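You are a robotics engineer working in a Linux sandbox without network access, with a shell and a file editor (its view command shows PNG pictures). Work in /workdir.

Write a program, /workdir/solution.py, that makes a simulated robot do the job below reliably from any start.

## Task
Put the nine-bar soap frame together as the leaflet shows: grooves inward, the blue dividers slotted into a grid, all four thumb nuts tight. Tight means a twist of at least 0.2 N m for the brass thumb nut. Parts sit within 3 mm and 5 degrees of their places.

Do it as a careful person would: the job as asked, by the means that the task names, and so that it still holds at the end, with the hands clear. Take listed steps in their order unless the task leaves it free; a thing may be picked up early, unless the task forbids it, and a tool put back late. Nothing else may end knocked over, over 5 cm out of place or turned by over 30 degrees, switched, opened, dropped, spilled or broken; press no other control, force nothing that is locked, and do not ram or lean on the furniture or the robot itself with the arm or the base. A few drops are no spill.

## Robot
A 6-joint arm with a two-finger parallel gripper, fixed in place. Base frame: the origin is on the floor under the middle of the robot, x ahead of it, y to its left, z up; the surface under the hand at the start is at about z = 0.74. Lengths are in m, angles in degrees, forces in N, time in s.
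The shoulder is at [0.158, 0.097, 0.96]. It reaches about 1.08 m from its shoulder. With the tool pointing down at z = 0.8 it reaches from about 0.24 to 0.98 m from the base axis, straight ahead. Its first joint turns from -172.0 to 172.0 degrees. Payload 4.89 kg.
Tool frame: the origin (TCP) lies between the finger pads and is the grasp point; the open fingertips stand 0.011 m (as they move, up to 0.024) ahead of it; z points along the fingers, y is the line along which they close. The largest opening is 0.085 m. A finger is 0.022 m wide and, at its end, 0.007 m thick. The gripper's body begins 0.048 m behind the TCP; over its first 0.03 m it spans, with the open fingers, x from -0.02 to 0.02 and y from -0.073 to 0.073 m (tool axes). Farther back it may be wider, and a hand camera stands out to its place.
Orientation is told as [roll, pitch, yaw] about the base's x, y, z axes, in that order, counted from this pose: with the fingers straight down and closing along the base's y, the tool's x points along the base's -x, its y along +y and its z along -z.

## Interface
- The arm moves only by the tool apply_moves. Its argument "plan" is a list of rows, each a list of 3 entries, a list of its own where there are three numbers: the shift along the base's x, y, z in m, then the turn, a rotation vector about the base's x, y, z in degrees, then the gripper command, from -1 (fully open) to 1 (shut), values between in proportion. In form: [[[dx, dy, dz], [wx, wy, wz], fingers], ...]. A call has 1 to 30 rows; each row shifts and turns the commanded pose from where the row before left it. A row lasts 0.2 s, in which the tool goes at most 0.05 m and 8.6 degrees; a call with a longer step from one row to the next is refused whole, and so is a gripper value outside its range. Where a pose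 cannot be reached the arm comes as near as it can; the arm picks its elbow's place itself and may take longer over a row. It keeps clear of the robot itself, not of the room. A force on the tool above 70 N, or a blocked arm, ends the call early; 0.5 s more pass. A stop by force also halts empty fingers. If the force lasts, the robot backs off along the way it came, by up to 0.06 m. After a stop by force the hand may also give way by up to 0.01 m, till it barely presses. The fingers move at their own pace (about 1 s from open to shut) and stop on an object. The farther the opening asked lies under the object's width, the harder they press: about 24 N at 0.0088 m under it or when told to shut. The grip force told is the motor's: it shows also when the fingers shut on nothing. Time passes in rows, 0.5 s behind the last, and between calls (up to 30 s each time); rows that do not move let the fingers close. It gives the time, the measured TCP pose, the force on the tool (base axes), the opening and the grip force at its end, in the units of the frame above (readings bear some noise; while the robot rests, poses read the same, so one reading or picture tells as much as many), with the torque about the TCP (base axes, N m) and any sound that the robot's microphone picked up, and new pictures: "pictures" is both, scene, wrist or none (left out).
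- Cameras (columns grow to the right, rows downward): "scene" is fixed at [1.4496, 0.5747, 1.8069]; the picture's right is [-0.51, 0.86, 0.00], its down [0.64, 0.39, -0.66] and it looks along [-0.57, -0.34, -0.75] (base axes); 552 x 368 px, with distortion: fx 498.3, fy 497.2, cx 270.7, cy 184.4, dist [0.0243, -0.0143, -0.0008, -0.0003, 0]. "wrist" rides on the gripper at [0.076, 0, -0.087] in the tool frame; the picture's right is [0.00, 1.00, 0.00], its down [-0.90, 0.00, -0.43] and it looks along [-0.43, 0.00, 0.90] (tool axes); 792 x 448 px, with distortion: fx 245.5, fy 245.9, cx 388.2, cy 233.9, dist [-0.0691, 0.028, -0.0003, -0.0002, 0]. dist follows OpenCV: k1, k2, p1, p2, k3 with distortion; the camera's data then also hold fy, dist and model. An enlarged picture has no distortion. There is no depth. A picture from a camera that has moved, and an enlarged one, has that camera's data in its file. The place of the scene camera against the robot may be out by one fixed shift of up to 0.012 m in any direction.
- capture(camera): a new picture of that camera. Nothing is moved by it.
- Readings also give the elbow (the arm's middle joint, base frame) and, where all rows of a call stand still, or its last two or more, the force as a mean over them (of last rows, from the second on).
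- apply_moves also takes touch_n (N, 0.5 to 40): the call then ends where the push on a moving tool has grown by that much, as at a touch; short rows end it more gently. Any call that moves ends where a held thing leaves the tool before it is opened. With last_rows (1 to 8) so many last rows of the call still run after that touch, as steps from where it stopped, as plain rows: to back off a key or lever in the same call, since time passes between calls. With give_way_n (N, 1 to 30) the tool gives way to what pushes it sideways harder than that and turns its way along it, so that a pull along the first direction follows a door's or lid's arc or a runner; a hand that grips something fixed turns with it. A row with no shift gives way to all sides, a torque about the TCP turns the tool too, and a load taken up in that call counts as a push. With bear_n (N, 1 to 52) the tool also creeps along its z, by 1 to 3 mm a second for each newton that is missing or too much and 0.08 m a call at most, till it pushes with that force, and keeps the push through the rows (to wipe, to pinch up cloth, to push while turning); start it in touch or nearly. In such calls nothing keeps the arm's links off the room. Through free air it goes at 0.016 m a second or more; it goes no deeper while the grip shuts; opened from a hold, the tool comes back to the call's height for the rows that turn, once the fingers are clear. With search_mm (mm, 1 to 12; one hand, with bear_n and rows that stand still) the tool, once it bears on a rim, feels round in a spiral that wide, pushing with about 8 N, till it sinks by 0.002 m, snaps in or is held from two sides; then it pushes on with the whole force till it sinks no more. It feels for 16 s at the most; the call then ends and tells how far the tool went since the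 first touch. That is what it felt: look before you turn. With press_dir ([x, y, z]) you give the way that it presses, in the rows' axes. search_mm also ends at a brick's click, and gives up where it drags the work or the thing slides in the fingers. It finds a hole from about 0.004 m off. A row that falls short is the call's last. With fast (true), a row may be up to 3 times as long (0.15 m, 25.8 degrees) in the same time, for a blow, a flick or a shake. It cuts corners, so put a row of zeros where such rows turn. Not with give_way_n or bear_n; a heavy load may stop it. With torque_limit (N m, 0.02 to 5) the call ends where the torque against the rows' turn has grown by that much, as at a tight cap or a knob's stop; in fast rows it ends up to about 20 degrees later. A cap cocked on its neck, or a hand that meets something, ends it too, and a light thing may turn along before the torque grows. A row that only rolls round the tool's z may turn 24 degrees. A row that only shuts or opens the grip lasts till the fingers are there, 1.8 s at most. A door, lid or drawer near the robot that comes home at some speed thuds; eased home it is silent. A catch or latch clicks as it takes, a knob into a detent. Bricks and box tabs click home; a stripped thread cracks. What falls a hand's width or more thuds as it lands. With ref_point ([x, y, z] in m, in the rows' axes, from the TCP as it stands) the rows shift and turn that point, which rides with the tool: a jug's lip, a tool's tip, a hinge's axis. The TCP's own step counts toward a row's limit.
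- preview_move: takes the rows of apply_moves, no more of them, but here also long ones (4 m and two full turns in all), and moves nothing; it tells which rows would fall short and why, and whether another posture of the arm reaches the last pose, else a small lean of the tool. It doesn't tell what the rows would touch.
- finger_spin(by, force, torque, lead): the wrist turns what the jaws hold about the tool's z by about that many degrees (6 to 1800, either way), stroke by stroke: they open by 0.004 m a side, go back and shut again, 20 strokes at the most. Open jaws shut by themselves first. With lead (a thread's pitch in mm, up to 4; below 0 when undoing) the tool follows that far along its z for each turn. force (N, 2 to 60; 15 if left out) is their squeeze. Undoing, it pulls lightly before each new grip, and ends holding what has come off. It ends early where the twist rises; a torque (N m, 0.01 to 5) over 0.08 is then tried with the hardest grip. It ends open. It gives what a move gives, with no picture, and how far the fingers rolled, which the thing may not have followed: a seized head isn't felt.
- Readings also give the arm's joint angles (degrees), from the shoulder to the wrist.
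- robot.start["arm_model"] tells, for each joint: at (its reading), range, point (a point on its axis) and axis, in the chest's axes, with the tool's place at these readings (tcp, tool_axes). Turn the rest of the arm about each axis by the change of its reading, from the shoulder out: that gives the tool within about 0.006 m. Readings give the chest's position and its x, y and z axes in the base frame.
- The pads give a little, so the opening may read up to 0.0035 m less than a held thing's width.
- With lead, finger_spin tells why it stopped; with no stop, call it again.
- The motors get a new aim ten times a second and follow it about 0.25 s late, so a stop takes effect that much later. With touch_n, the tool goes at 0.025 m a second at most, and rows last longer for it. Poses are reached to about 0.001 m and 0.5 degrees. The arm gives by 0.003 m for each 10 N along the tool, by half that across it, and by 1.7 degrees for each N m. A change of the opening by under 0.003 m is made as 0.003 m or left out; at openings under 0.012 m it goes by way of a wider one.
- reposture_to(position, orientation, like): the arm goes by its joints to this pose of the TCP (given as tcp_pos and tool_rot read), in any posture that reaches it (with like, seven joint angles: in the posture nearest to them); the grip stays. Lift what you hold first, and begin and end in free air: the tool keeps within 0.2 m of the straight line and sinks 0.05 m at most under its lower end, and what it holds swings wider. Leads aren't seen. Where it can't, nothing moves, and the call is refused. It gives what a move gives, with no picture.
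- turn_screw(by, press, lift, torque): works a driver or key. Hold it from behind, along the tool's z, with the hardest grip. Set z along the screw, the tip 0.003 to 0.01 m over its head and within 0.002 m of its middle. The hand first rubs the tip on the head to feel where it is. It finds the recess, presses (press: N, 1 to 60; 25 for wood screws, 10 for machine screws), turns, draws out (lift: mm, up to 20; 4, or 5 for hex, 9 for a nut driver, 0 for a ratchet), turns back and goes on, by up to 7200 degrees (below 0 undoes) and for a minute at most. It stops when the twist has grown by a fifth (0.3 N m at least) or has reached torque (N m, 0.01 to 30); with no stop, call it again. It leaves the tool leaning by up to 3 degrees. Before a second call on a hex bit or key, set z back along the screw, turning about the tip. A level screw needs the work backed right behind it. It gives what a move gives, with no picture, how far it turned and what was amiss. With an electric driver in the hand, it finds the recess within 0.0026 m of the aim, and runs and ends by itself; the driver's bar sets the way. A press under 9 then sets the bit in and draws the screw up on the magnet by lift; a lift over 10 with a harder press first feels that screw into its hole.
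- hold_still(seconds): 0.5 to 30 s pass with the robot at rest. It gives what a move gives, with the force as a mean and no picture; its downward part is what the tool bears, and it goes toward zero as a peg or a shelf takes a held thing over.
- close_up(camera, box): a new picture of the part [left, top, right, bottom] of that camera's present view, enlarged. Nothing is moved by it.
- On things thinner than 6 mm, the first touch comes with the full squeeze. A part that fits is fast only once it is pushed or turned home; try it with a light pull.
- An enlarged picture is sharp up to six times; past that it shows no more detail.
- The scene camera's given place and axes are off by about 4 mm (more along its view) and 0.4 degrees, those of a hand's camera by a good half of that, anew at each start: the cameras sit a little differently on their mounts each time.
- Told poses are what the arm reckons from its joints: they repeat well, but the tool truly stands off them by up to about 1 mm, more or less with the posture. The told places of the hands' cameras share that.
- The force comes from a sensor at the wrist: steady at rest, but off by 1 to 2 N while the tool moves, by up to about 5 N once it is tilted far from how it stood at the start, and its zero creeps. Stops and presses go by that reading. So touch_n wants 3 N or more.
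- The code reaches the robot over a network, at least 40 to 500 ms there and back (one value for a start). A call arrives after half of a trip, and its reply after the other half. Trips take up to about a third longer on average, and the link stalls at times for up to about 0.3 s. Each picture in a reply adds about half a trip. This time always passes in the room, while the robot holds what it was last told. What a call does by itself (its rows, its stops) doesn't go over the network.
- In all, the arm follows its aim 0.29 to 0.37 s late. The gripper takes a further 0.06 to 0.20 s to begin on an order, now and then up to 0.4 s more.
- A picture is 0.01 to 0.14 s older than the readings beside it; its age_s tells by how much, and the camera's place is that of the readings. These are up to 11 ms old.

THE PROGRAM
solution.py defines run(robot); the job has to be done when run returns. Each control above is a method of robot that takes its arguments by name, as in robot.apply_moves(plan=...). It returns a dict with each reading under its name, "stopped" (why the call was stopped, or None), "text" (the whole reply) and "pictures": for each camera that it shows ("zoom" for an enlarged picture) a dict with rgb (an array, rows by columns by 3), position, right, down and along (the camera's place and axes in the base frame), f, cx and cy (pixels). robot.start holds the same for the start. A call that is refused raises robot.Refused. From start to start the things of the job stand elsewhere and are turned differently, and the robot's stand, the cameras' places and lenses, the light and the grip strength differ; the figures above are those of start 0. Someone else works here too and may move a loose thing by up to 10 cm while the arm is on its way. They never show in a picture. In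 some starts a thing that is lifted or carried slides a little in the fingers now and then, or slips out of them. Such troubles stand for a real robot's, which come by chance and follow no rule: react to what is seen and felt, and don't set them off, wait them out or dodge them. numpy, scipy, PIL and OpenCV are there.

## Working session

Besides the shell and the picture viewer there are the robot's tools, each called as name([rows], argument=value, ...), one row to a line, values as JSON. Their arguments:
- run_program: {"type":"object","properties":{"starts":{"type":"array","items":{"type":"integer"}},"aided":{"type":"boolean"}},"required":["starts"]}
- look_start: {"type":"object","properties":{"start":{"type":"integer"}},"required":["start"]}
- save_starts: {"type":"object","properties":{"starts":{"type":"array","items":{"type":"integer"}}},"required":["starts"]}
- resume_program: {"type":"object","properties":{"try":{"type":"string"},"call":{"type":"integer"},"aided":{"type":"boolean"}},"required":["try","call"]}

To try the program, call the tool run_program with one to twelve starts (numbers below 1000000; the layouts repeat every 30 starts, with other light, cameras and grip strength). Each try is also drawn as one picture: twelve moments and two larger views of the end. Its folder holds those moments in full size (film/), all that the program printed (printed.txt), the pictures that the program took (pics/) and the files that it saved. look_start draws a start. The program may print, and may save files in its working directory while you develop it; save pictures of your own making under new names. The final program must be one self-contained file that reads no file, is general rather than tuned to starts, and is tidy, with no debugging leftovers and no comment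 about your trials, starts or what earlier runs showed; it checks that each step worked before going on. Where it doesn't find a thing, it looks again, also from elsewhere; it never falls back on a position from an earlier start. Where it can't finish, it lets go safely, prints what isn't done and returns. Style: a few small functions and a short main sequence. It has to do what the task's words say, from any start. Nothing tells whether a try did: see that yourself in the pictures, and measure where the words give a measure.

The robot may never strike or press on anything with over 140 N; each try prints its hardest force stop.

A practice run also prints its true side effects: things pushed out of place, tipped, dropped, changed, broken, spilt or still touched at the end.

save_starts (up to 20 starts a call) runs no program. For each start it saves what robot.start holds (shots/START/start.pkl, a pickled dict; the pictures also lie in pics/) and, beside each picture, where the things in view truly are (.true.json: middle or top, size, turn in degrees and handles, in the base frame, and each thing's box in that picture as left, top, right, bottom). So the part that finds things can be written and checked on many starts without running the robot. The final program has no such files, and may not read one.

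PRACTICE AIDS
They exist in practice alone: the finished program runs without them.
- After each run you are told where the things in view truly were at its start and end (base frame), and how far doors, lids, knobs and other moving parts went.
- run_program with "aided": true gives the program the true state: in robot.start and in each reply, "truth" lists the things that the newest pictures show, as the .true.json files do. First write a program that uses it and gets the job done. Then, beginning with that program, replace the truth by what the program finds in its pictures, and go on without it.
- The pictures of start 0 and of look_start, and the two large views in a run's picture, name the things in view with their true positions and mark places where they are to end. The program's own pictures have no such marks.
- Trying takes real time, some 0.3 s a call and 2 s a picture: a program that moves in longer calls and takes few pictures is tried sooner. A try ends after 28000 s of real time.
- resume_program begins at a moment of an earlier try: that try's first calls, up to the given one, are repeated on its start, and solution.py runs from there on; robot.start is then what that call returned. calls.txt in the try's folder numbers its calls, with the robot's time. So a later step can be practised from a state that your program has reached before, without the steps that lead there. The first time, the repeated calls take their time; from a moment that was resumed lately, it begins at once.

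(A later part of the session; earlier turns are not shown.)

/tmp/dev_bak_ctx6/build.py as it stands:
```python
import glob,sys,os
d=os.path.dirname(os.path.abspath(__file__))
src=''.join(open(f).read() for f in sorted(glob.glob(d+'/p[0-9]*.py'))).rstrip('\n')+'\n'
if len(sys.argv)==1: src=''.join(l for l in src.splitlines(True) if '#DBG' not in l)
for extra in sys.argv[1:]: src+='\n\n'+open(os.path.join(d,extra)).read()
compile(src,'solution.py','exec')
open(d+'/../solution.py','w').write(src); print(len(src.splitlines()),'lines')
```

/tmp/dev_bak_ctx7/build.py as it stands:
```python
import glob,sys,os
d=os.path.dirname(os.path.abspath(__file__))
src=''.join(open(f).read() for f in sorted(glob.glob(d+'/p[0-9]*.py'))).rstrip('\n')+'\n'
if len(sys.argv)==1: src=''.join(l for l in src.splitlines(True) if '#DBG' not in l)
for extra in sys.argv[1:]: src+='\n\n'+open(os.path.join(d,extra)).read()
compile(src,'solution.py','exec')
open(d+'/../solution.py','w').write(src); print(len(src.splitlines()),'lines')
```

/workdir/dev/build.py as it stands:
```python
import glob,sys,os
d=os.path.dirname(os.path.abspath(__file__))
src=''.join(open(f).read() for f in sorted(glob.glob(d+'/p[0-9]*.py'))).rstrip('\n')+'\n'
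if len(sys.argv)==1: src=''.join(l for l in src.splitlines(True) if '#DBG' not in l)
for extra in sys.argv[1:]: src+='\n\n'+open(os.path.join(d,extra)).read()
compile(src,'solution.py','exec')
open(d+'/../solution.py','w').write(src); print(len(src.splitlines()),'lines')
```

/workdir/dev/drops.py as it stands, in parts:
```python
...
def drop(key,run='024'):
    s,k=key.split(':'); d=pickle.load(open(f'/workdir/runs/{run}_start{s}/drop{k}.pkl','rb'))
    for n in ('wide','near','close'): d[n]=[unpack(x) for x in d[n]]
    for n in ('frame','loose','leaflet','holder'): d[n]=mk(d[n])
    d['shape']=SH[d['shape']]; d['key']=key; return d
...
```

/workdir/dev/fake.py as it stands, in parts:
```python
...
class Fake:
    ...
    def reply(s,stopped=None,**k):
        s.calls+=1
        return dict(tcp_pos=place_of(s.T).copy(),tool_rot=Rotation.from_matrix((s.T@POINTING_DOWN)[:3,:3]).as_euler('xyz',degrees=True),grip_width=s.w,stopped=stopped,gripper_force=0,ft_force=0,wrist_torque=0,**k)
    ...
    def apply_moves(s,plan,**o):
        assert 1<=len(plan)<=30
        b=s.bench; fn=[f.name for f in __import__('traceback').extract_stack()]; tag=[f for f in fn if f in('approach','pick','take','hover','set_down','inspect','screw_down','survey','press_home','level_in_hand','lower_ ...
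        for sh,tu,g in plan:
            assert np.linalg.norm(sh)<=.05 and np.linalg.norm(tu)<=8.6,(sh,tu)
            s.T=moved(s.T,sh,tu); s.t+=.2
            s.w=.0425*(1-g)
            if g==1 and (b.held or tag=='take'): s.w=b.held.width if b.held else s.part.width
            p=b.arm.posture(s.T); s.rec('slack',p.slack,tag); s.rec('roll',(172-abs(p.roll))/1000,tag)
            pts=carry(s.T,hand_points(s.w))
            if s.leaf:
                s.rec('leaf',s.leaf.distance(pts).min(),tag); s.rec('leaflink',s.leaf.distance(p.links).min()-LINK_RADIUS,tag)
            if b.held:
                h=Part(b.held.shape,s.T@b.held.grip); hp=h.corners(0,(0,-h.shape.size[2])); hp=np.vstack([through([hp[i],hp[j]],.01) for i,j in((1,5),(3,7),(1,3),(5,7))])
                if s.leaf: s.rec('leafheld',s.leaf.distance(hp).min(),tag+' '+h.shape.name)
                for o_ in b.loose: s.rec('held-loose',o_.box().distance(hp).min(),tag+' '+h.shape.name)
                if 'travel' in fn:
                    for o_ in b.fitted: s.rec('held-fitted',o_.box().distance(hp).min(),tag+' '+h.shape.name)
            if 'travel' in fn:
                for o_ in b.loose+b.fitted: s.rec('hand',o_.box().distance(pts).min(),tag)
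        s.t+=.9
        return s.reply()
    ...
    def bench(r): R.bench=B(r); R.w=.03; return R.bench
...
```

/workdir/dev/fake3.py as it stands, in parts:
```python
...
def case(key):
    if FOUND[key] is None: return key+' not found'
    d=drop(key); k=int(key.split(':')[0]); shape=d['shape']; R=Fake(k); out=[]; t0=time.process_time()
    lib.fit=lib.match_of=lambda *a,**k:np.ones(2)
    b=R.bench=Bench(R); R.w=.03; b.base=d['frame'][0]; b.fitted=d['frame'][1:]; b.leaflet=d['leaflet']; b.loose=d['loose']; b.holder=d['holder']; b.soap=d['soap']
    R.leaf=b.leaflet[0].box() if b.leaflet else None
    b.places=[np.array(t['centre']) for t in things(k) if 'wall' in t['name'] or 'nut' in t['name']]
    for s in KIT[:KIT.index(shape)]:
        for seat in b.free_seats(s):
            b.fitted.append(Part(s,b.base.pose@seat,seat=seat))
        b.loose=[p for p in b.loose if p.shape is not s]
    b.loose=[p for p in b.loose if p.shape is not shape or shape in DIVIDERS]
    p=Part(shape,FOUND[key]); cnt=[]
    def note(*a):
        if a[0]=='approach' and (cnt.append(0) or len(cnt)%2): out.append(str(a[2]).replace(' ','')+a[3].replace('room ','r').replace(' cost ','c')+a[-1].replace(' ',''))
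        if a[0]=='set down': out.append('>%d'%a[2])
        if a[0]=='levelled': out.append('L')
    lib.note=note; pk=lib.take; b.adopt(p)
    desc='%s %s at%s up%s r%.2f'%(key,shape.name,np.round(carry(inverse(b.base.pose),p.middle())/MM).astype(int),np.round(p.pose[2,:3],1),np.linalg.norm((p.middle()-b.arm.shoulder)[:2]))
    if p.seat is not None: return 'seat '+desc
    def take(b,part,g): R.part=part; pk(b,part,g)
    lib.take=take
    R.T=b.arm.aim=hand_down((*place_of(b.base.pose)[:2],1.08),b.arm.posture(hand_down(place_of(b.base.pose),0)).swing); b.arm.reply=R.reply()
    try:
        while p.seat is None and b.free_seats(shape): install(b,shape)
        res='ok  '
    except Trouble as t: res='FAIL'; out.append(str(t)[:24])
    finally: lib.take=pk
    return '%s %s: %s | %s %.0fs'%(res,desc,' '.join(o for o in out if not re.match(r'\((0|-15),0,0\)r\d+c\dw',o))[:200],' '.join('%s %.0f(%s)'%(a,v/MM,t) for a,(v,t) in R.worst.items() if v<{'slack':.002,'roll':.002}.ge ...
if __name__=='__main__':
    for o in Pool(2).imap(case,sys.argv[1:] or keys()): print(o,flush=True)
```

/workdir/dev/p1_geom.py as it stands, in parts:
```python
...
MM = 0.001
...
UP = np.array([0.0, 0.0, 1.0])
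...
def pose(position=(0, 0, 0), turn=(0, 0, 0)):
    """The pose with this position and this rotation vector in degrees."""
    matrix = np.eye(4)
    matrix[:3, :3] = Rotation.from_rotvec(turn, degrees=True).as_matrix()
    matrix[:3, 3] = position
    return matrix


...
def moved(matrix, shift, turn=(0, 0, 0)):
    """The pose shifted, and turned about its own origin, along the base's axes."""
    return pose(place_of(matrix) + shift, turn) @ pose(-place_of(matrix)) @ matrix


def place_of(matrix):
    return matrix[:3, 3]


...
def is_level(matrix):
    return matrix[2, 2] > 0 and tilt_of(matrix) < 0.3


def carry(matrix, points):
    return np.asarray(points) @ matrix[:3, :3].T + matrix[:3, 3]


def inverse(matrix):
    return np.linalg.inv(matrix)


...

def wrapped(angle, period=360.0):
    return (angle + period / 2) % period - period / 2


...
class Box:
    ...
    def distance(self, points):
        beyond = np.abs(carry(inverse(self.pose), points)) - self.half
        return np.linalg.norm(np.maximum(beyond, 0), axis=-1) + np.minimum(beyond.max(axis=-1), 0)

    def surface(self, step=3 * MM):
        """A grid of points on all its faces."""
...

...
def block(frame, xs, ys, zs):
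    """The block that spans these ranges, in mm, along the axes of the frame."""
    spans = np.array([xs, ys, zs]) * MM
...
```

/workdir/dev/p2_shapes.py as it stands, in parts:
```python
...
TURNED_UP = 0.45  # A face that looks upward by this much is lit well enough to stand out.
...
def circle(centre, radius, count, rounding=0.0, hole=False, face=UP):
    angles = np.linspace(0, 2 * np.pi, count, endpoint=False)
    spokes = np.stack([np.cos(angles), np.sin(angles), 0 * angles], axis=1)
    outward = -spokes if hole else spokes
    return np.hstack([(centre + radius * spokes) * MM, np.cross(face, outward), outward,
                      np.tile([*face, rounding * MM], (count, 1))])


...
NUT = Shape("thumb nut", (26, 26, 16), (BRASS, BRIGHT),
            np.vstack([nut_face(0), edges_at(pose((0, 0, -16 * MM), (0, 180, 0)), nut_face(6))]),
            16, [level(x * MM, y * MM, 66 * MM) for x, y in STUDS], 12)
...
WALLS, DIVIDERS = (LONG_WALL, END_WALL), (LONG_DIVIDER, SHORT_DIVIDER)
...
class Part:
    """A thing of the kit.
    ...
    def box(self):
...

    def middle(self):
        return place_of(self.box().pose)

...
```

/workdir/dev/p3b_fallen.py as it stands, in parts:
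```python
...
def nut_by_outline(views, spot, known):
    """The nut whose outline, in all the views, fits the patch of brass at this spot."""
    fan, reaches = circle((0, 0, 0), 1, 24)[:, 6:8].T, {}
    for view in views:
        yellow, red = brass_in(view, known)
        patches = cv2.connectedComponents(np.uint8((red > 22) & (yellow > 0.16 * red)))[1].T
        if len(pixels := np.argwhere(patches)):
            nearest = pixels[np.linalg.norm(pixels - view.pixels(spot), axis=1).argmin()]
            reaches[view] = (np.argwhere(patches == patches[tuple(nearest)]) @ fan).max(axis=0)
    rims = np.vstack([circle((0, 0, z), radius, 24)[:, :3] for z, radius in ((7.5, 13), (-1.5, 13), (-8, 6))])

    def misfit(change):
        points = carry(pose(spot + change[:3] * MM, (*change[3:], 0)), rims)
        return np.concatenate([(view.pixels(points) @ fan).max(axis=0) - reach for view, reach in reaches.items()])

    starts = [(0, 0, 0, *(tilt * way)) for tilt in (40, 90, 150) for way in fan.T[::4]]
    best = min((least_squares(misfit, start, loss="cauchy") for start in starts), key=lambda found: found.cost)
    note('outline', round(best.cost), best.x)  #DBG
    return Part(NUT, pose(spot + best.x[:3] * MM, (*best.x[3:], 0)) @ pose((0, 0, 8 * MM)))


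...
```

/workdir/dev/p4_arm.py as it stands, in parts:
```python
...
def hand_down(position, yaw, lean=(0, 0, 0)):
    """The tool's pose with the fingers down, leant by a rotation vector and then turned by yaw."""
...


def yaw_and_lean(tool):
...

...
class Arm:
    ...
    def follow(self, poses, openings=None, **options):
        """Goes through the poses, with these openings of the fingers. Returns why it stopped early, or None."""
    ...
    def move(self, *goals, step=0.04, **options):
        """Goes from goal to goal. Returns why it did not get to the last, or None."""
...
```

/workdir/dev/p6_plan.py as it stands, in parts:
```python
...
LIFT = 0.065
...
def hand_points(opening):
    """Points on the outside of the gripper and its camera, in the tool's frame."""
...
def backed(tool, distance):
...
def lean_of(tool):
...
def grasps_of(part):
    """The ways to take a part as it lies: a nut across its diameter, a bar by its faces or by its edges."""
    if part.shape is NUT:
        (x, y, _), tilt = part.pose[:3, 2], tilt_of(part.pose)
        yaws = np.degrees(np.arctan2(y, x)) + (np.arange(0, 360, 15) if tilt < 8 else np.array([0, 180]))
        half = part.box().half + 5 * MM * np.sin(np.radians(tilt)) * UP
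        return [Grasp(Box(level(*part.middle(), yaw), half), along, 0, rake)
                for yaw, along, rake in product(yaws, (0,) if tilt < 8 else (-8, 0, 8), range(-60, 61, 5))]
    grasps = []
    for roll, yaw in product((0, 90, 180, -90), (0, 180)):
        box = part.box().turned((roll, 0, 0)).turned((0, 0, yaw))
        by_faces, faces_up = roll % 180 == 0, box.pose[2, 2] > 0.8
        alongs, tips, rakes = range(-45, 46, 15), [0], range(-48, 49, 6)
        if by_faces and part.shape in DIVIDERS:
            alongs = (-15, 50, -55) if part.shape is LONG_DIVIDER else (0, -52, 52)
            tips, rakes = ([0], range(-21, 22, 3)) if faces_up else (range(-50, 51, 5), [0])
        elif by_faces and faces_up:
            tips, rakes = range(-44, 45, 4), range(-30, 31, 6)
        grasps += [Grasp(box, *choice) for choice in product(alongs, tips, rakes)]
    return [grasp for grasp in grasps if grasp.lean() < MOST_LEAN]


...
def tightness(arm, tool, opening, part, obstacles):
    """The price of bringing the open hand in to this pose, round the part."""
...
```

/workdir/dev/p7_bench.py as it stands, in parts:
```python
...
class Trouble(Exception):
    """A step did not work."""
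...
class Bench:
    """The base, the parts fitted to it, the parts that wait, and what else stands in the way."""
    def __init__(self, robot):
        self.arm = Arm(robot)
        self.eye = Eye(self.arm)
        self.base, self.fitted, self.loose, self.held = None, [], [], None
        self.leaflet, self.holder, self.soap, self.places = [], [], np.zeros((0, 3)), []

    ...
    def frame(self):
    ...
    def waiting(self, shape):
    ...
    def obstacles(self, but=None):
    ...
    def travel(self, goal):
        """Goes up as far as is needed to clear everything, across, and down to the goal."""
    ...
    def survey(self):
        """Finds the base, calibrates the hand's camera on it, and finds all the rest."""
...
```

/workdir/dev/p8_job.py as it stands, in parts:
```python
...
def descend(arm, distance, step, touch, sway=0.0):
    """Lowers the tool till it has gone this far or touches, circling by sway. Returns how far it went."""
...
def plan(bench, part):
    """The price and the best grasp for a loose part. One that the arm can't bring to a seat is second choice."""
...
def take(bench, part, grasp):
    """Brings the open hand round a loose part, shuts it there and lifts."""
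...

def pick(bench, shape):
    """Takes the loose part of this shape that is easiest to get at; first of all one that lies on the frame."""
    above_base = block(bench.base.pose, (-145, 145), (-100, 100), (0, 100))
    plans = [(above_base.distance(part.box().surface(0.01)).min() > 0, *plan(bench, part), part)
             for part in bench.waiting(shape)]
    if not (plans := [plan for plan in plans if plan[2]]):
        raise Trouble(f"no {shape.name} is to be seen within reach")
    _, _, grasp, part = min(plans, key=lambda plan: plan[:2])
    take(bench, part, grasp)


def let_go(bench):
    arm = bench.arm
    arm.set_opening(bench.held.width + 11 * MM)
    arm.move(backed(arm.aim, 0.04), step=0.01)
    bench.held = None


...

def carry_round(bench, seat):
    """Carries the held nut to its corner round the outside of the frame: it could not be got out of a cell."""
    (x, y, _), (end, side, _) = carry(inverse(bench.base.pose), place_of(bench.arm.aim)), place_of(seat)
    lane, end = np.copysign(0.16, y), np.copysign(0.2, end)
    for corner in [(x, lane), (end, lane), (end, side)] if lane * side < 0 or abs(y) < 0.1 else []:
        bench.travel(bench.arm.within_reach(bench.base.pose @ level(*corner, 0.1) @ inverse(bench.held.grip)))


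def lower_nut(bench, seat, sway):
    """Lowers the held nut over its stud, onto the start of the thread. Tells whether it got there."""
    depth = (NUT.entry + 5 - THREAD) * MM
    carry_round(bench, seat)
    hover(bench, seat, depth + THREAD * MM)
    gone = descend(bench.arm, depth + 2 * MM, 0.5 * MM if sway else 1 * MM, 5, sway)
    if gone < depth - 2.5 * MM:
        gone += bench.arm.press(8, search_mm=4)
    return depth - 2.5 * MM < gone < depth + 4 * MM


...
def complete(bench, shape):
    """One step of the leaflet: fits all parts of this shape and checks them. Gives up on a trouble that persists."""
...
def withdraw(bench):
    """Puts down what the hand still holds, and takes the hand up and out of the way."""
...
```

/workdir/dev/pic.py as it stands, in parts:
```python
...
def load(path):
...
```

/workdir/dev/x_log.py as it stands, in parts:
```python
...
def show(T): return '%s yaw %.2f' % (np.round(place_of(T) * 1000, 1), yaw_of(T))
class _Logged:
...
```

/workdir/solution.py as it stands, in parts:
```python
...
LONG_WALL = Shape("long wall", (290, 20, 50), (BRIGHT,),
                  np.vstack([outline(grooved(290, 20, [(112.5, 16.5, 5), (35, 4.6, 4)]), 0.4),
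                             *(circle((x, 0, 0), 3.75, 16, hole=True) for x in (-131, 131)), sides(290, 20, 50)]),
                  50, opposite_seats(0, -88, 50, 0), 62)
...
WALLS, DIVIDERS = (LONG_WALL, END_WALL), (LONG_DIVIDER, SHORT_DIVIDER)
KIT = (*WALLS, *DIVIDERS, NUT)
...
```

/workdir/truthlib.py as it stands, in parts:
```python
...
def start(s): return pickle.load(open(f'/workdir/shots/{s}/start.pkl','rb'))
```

```bash
cd /workdir/dev; cp -r /workdir/dev /tmp/dev_bak_ctx8
python3 - <<'E'
import re
p='p8_job.py'; s=open(p).read()
old=s[s.index('def pick(bench, shape):'):s.index('def let_go(bench):')]
new='''def drag_clear(bench, part):
    """Presses the shut fingertips on a part that can't be grasped, and drags it to where there is more room."""
    arm = bench.arm
    tool, way = best_drag(arm, part, bench.obstacles(but=part))
    note('drag', part.shape.name, part.middle(), way, tool is not None and (place_of(tool), yaw_and_lean(tool)))  #DBG
    if way is None:
        return
    arm.opening = 0
    bench.travel(backed(tool, LIFT))
    bench.loose.remove(part)
    arm.move(tool, step=4 * MM, touch_n=5)
    descend(arm, 0.015, 1 * MM, 5)
    arm.move(moved(arm.aim, way), step=3 * MM, bear_n=10, press_dir=[0, 0, -1])
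    note('  dragged', arm.reply['tcp_pos'], arm.reply['ft_force'], arm.reply['stopped'])  #DBG
    arm.aim = arm.tool
    arm.move(backed(arm.aim, LIFT), step=0.01)


def pick(bench, shape):
    """Takes the loose part of this shape that is easiest to get at; first of all one that lies on the frame."""
    above_base = block(bench.base.pose, (-145, 145), (-100, 100), (0, 100))
    plans = [(*plan(bench, part), part, above_base.distance(part.box().surface(0.01)).min() <= 0)
             for part in bench.waiting(shape)]
    if not plans:
        raise Trouble(f"no {shape.name} is to be seen")
    _, grasp, part, _ = min(plans, key=lambda plan: plan[0] - 1000 * plan[3])
    bench.misses += 1
    if not grasp or (bench.misses % 3 == 0 and not is_level(part.pose)):
        drag_clear(bench, part)
        raise Trouble(f"the {shape.name} lay where it could not be grasped")
    take(bench, part, grasp)
    bench.misses = 0


'''
s=s.replace(old,new); open(p,'w').write(s)
p='p7_bench.py'; s=open(p).read()
s=s.replace("self.base, self.fitted, self.loose, self.held = None, [], [], None","self.base, self.fitted, self.loose, self.held, self.misses = None, [], [], None, 0")
open(p,'w').write(s)
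p='p6_plan.py'; s=open(p).read()
s=s.rstrip('\n')+'''


def fingertips_on(spot, yaw, lean):
    """The pose in which the lowest edge of the shut fingers lies on this spot."""
    tool = hand_down((0, 0, 0), yaw, lean)
    points = carry(tool, hand_points(0))
    return moved(tool, spot - points[points[:, 2] < points[:, 2].min() + 1 * MM].mean(axis=0))


def best_drag(arm, part, obstacles):
    """A pose of the shut hand just over a part, and the shift by which it is best dragged; or None for both."""
    points, up = part.box().surface(0.01), np.abs(part.pose[2, :3]).argmax()
    if part.shape in DIVIDERS and abs(part.pose[2, 1]) < TURNED_UP:
        return None, None

    def room(shift):
        gaps = np.minimum(obstacles.tree.query(points + shift, distance_upper_bound=0.06)[0], 0.06)
        return gaps.min() + gaps.mean() - max(np.linalg.norm(part.middle() + shift - arm.shoulder) - 0.8, 0)

    alongs = (0, -0.2, 0.2, -0.4, 0.4) if up and part.shape is not NUT else (0,)
    leans = [(0, 0, 0), *(angle * way for angle in (20, 40, 55) for way in compass(4))]
    touches = []
    for along, yaw, lean in product(alongs, range(0, 360, 30), leans):
        spot = carry(part.box().pose, (along * part.shape.size[0] * MM, 0, 0)) + (part.box().half[up] + 5 * MM) * UP
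        tool = fingertips_on(spot, yaw, lean)
        touches.append((100 * abs(along) + lean_of(tool) + tightness(arm, tool, 0, part, obstacles), tool))
    for way in sorted(0.06 * compass(12), key=lambda way: -sum(room(share * way) for share in (0.2, 0.5, 1))):
        for price, tool in sorted(touches, key=lambda touch: touch[0]):
            dragged = Part(part.shape, moved(part.pose, way))
            if price < np.inf and tightness(arm, moved(tool, way), 0, dragged, obstacles) < np.inf:
                return tool, way
    return None, None


'''
open(p,'w').write(s)
p='p1_geom.py'; s=open(p).read()
s=s.replace('''def wrapped(angle''','''def compass(count):
    """Level directions, evenly all round."""
    angles = np.linspace(0, 2 * np.pi, count, endpoint=False)
    return np.stack([np.cos(angles), np.sin(angles), 0 * angles], axis=1)


def wrapped(angle''')
open(p,'w').write(s)
p='p2_shapes.py'; s=open(p).read()
s=s.replace('''    angles = np.linspace(0, 2 * np.pi, count, endpoint=False)
    spokes = np.stack([np.cos(angles), np.sin(angles), 0 * angles], axis=1)
''','''    spokes = compass(count)
''')
open(p,'w').write(s)
p='p3b_fallen.py'; s=open(p).read()
s=s.replace("circle((0, 0, 0), 1, 24)[:, 6:8].T","compass(24)[:, :2].T")
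open(p,'w').write(s)

# dry runs: stub find_lost, follow drags
p='fake.py'; s=open(p).read()
s=s.replace("'start_afresh','complete')]","'start_afresh','complete','drag_clear','install')]")
open(p,'w').write(s)
for p in ('fake2.py','fake3.py'):
    s=open(p).read()
    s=s.replace("    lib.take=take\n","""    lib.take=take
    b.find_lost=lambda place:b.loose.append(R.part)
    dc=lib.drag_clear
    def drag(b,part):
        tool,way=best_drag(b.arm,part,b.obstacles(but=part)); out.append('DRAG%s'%(way is not None and (np.round(way[:2]/MM).astype(int).tolist(),round(lean_of(tool))),))
        dc(b,part)
        if way is not None: part.pose=moved(part.pose,way); b.loose.append(part)
    lib.drag_clear=drag
    def install(b,shape):
        for i in range(4):
            try: return lib.install(b,shape)
            except Trouble as t:
                if 'could not be grasped' not in str(t) or i==3: raise
""").replace("finally: lib.take=pk","finally: lib.take=pk; lib.drag_clear=dc")
    open(p,'w').write(s)
E
time python3 fake3.py 2>&1 | cut -c1-300
```

```text
ok   0:0 long wall at[-97  28  46] up[ 0.1 -0.   1. ] r0.73: >1 |  1s
ok   0:1 end wall at[101  10   7] up[-0. -1.  0.] r0.54: (0,0,36)r9c145w50 >132 (0,0,-30)r201c31w15 >1 |  11s
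ok   0:2 end wall at[255 197  -8] up[ 0.  1. -0.] r0.38: (15,0,30)r6c152w50 >132 (0,0,-30)r201c31w15 >1 |  12s
ok   0:3 thumb nut at[197  80  -3] up[-0.  -0.4 -0.9] r0.43: (0,0,-10)r2c182w26 >139 (8,0,55)r9c35w26 >44 |  9s
ok   0:4 thumb nut at[165 -53  -1] up[-0.8 -0.6 -0. ] r0.49: DRAG([0, 60], 0) (8,0,25)r2c174w26 >137 (8,0,55)r9c35w26 >44 |  13s
ok   0:5 thumb nut at[129 -57  23] up[-0.  0.  1.] r0.53: (0,0,0)r2c50w26 |  5s
FAIL 6:0 long wall at[187 -34  -6] up[-0. -1.  0.] r0.92: DRAG([30, 52], 20) DRAG([0, 60], 20) DRAG([0, -60], 20) DRAG([0, 60], 20) the long wall lay where  |  20s
FAIL 6:1 long wall at[291  -1  -6] up[ 0. -1.  0.] r1.03: DRAG([-60, 0], 40) DRAG([0, -60], 20) DRAG([0, 60], 20) DRAG([0, -60], 20) the long wall lay where  |  16s
ok   6:2 end wall at[-68  -1   8] up[ 0.  1. -0.] r0.67: (0,0,30)r9c145w50 >133 (0,0,36)r13c32w15 >1 |  9s
ok   6:3 end wall at[-68  -1   8] up[ 0. -1.  0.] r0.67: (0,0,30)r9c145w50 >133 (0,0,-30)r201c32w15 >1 |  9s
FAIL 6:4 thumb nut at[101  11   8] up[ 0. -0.  1.] r0.84: DRAGFalse DRAGFalse DRAGFalse DRAGFalse the thumb nut lay where  |  26s
FAIL 6:5 thumb nut at[126 -14   8] up[0. 0. 1.] r0.86: DRAGFalse DRAGFalse DRAGFalse DRAGFalse the thumb nut lay where  |  23s
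FAIL 6:6 thumb nut at[ 62 -24   8] up[-0. -0.  1.] r0.80: DRAGFalse DRAGFalse DRAGFalse DRAGFalse the thumb nut lay where  |  30s
ok   9:0 long divider at[-197    2   25] up[-0.  0.  1.] r0.56: (-55,0,0)r5c30w3 | held-loose -1(take long divider) 2s
ok   9:1 long divider at[-8 24 59] up[-0.3 -0.   1. ] r0.74: L |  0s
FAIL 9:2 short divider at[-234   -1   25] up[-0. -0.  1.] r0.53: DRAGFalse DRAGFalse DRAGFalse DRAGFalse the short divider lay wh |  5s
ok   9:3 thumb nut at[ 58 123  -8] up[-0.  0.  1.] r0.80: (0,0,-10)r6c10w26 |  2s
ok   9:4 thumb nut at[-159  162   -8] up[-0.  0.  1.] r0.59:  |  1s
ok   9:5 thumb nut at[-106  146   -8] up[-0.  0. -1.] r0.64: (0,0,-30)r9c145w26 >164 (8,0,55)r9c35w26 >43 |  11s
ok   12:0 end wall at[-127   -3   32] up[0.3 0.9 0. ] r0.54: (0,0,48)r16c137w50 >132 (0,0,36)r13c31w15 >1 |  7s
ok   12:1 end wall at[-83 -11  51] up[0.3 0.  0.9] r0.58: >1 |  1s
ok   12:2 thumb nut at[ 50 150  -8] up[-0. -0.  1.] r0.74:  |  1s
ok   16:0 end wall at[-122 -152   -9] up[-0. -1. -0.] r0.78: (45,0,48)r2c193w50 >133 (0,0,-18)r203c31w15 >0 |  11s
ok   16:1 end wall at[-69  -2  49] up[ 0.3 -0.1  0.9] r0.63: >0 |  1s
ok   16:2 thumb nut at[143 143  -8] up[-0. -0. -1.] r0.51: (0,0,-35)r9c145w26 >172 (8,0,55)r9c35w26 >44 |  12s
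ok   16:3 thumb nut at[212 -11  -8] up[-0. -0.  1.] r0.68:  |  1s
FAIL 16:4 thumb nut at[-51  49   8] up[0. 0. 1.] r0.57: DRAGFalse DRAGFalse DRAGFalse DRAGFalse the thumb nut lay where  |  33s
ok   18:0 long divider at[-189  -59   25] up[-0.  0.  1.] r0.85:  |  0s
ok   18:1 short divider at[-182  -87   24] up[-0. -0.  1.] r0.87:  |  0s
ok   18:2 thumb nut at[-49 133  -9] up[-0.  0.  1.] r0.62:  |  0s
ok   18:3 thumb nut at[ 58 118  -9] up[-0. -0. -1.] r0.57: (0,0,-30)r5c157w26 >182 (-8,0,-30)r6c49w26 >40 |  13s
ok   18:4 thumb nut at[ 11 166  -9] up[-0. -0.  1.] r0.56:  |  1s
ok   19:0 long wall at[128  23  25] up[-0.  0.  1.] r0.59:  |  1s
ok   19:1 long wall at[219  48  -6] up[-0. -1.  0.] r0.56: (0,0,48)r9c145w50 >132 (0,0,30)r312c31w20 >0 |  12s
ok   19:2 end wall at[-116  -28    7] up[-0.  1. -0.] r0.72: (0,0,42)r9c145w50 >132 (0,0,36)r13c31w15 >0 |  12s
ok   19:3 end wall at[ 106 -114    5] up[-0.1  1.  -0.2] r0.73: (45,0,30)r3c192w50 >132 (0,0,36)r13c31w15 >0 |  9s
ok   19:4 thumb nut at[143 135   0] up[-0.7  0.6 -0.3] r0.48: (8,0,30)r8c144w26 >142 (8,0,55)r9c35w26 >45 |  10s
ok   19:5 thumb nut at[-97 119  -8] up[0. 0. 1.] r0.58: (0,0,10)r5c18w26 |  3s
ok   25:0 end wall at[-251 -111   -9] up[ 0. -1. -0.] r0.47: (-30,0,0)r8c220w50 >350 (0,0,30)r7c146w50 >133 (0,0,36)r13c31w15 >1 |  19s
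ok   25:1 end wall at[-33 -35   7] up[0. 1. 0.] r0.68: DRAG([-52, 30], 0) (15,0,-30)r8c148w50 >132 (0,0,-30)r200c31w15 >1 |  25s
ok   25:2 thumb nut at[  93 -151   -4] up[-0.   0.6  0.8] r0.82: (8,0,5)r12c14w26 >43 (0,0,-5)r9c5w26 | hand 3(set_down) 3s
ok   25:3 thumb nut at[-52  61   8] up[-0. -0.  1.] r0.66: DRAG([0, 60], 20) (0,0,-10)r9c9w26 |  9s
ok   25:4 thumb nut at[ 41 121  -8] up[ 0.  0. -1.] r0.76: (0,0,-30)r5c160w26 >166 (8,0,45)r9c47w26 >45 |  14s
ok   27:0 long divider at[-2 26 58] up[ 0.2 -0.   1. ] r0.75: L |  0s
ok   27:1 long divider at[-199  -11   10] up[ 0. -1.  0.] r0.55: (0,0,0)r3c290w64 >148 (-15,35,0)r9c47w3 L |  18s
27:2 not found
ok   27:3 short divider at[-174   13   34] up[ 0.3 -1.   0.1] r0.57: (0,0,0)r18c256w64 >146 (0,-45,0)r10c46w3 L |  27s
real	3m58.448s
user	7m27.434s
sys	0m0.889s
```

```bash
cd /workdir/dev; python3 - <<'E'
p='p6_plan.py'; s=open(p).read()
s=s.replace('''            tips, rakes = range(-44, 45, 4), range(-30, 31, 6)
''','''            tips, rakes = range(-44, 45, 4), range(-30, 31, 6)
        elif part.shape in WALLS:
            tips = (-8, -4, 0, 4, 8)
''')
s=s.replace('''        gaps = np.minimum(obstacles.tree.query(points + shift, distance_upper_bound=0.06)[0], 0.06)
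        return gaps.min() + gaps.mean() - max(np.linalg.norm(part.middle() + shift - arm.shoulder) - 0.8, 0)
''','''        gaps = np.minimum(obstacles.tree.query(points + shift, distance_upper_bound=0.06)[0], 0.06)
        beyond = max(np.linalg.norm(part.middle() + shift - arm.shoulder) - 0.8, 0)
        return 2 * min(gaps.min(), 0.02) + gaps.mean() - beyond
''')
s=s.replace('''    for way in sorted(0.06 * compass(12), key=lambda way: -sum(room(share * way) for share in (0.2, 0.5, 1))):
''','''    ways = [length * way for length in (0.02, 0.04, 0.06) for way in compass(12)]
    for way in sorted(ways, key=lambda way: -room(way) - room(way / 2) / 2 - room(way / 5) / 2):
''')
open(p,'w').write(s)
E
python3 fake3.py 6:0 6:1 0:4 25:1 25:3 16:0 | cut -c1-250
python3 - <<'E'
from fake import *; from drops import drop,pickle
d=drop('9:2'); F=pickle.load(open('found024.pkl','rb'))['9:2']; B=inverse(d['frame'][0].pose)
for p in d['loose']+d['holder']+d['frame']: print(p.shape.name,show(B@p.pose))
print(show(B@F))
E
```

```text
ok   6:0 long wall at[187 -34  -6] up[-0. -1.  0.] r0.92: (0,4,-36)r3c182w50 >132 (0,0,-24)r391c32w20 >1 |  19s
ok   6:1 long wall at[291  -1  -6] up[ 0. -1.  0.] r1.03: DRAG([-60, 0], 40) DRAG([-30, -52], 20) DRAG([0, -20], 20) (0,-8,36)r9c150w50 >132 (0,0,-24)r391c32w20 >1 |  35s
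ok   0:4 thumb nut at[165 -53  -1] up[-0.8 -0.6 -0. ] r0.49: DRAG([0, 60], 0) (8,0,25)r2c174w26 >137 (8,0,55)r9c35w26 >44 |  12s
ok   25:1 end wall at[-33 -35   7] up[0. 1. 0.] r0.68: (-45,-8,-30)r4c178w50 >132 (0,0,-30)r200c31w15 >1 |  18s
ok   25:3 thumb nut at[-52  61   8] up[-0. -0.  1.] r0.66: DRAG([0, 60], 20) (0,0,-10)r9c9w26 |  7s
ok   16:0 end wall at[-122 -152   -9] up[-0. -1. -0.] r0.78: (30,8,48)r7c157w50 >133 (0,0,-18)r203c31w15 >0 |  17s
short divider [-225.77   -2.74   55.55] yaw 95.95 rp [-0.07 -0.01]
thumb nut [153.43 139.68   0.05] yaw -1.06 rp [ 0.01 -0.07]
thumb nut [-160.19  160.34   -0.34] yaw -1.06 rp [ 0.01 -0.07]
thumb nut [-11.71 156.09  -0.15] yaw -1.06 rp [ 0.01 -0.07]
thumb nut [-233.01  151.87   -0.43] yaw -1.06 rp [ 0.01 -0.07]
divider holder [-193.17    0.52    7.59] yaw 95.89 rp [-0.07 -0.01]
frame base [0. 0. 0.] yaw -0.00 rp [-0.  0.]
long wall [  0.63 -88.24  49.9 ] yaw 0.09 rp [-0. -0.]
long wall [ 0.71 87.48 49.95] yaw 179.68 rp [-0. -0.]
end wall [-112.33    0.93   49.99] yaw -90.04 rp [0.03 0.  ]
end wall [113.35  -0.53  49.94] yaw 90.08 rp [-0.03 -0.02]
[-234.43   -0.86   57.08] yaw -86.72 rp [0.07 0.06]
```

```bash
cd /workdir/dev; cat > x_inject.py <<'E'
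import traceback as _tb
def _inject(bench, rng, pending, lo=0.2):
    """pending: list of shapes for which the next carry is cut by a drop."""
    arm, travel = bench.arm, bench.travel
    def wrapped_travel(goal):
        names = [f.name for f in _tb.extract_stack()]
        part = bench.held
        if part and part.shape in pending and ('hover' in names or 'carry_round' in names and rng.random() < .3):
            pending.remove(part.shape); follow = arm.follow
            def cut(poses, **o):
                n = int(rng.integers(int(lo * (len(poses) - 2)), len(poses) - 1)); poses = (poses + 3 * poses[-1:])[:n + 3]
                follow(poses, n * [0] + 3 * [part.width + 3 * MM]); follow(3 * poses[-1:], 3 * [0])
                note('INJECTED', part.shape.name, place_of(arm.tool), 'in base', carry(inverse(bench.base.pose), place_of(arm.tool)) / MM); return 'injected'
            arm.follow = cut
            try: travel(goal)
            finally: del arm.follow
        travel(goal)
    bench.travel = wrapped_travel
def _force_drag(bench, shapes):
    global plan
    real = plan; home = [place_of(p.pose) for p in bench.loose]
    def biased(bench, part):
        stray = part in bench.loose and min(np.linalg.norm(place_of(part.pose) - h) for h in home) > .01
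        if stray and part.shape in shapes:
            shapes.remove(part.shape); note('FORCED drag'); drag_clear(bench, part); raise Trouble('forced drag')
        price, grasp = real(bench, part)
        return price - 800 * stray, grasp
    plan = biased
def _nut_role(bench, rng):
    install(bench, LONG_WALL); wall = bench.fitted[0]; free = bench.free_seats
    mine = [s for s in NUT.seats if s[1, 3] * wall.seat[1, 3] > 0]; allowed = {NUT: mine[:1]}
    bench.free_seats = lambda shape: [s for s in free(shape) if any(s is m for m in allowed.get(shape, ()))]
    bench.missing = lambda shape: len(free(shape)) - len(bench.waiting(shape)) - (bench.held is not None and bench.held.shape is shape)
    pending, drags = [NUT], [NUT] * int(rng.random() < .5) + [LONG_WALL] * int(rng.random() < .6)
    _inject(bench, rng, pending, .4); _force_drag(bench, drags)
    def step(shape):
        try: complete(bench, shape); note('DONE', shape.name); print('DONE', shape.name)
        except Trouble as t: note('GAVE UP', t); print('GAVE UP', t); withdraw(bench); bench.held = None; return False
        return True
    if not step(NUT): allowed[NUT] = []; bench.loose = [p for p in bench.loose]
    allowed[NUT] = allowed[NUT] + mine[1:]
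    seat_pose = bench.seat_pose; a = rng.random() * 6.28; off = [rng.choice([1.5, 2.5, 3.0]) * MM * np.array([np.cos(a), np.sin(a), 0])]
    note('OFFSET', off[0] / MM)
    bench.seat_pose = lambda shape, seat: moved(seat_pose(shape, seat), off[0]) if shape is NUT and 'hover' in [f.name for f in _tb.extract_stack()] else seat_pose(shape, seat)
    low = lower_nut
    def once(*a):
        try: return low(*a)
        finally: off[0] = 0 * off[0]
    globals()['lower_nut'] = once
    if not step(NUT): allowed[NUT] = []
    allowed[LONG_WALL] = LONG_WALL.seats; pending.append(LONG_WALL); _inject(bench, rng, pending, 0)
    step(LONG_WALL)
def _div_role(bench, rng):
    pending = []; _inject(bench, rng, pending, 0.1)
    for shape in KIT[:4]:
        if shape in DIVIDERS: pending.append(shape)
        try: complete(bench, shape); note('DONE', shape.name); print('DONE', shape.name)
        except Trouble as t: note('GAVE UP', t); print('GAVE UP', t); return
def run(robot):
    rng = np.random.default_rng(int(abs(robot.start['tcp_pos'][0]) * 1e4) + SEED)
    bench = Bench(_Logged(robot)); bench.survey()
    ROLE(bench, rng)
    withdraw(bench)
ROLE, SEED = _nut_role, 1
E
python3 build.py x_log.py x_inject.py
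```

```text
1954 lines
```

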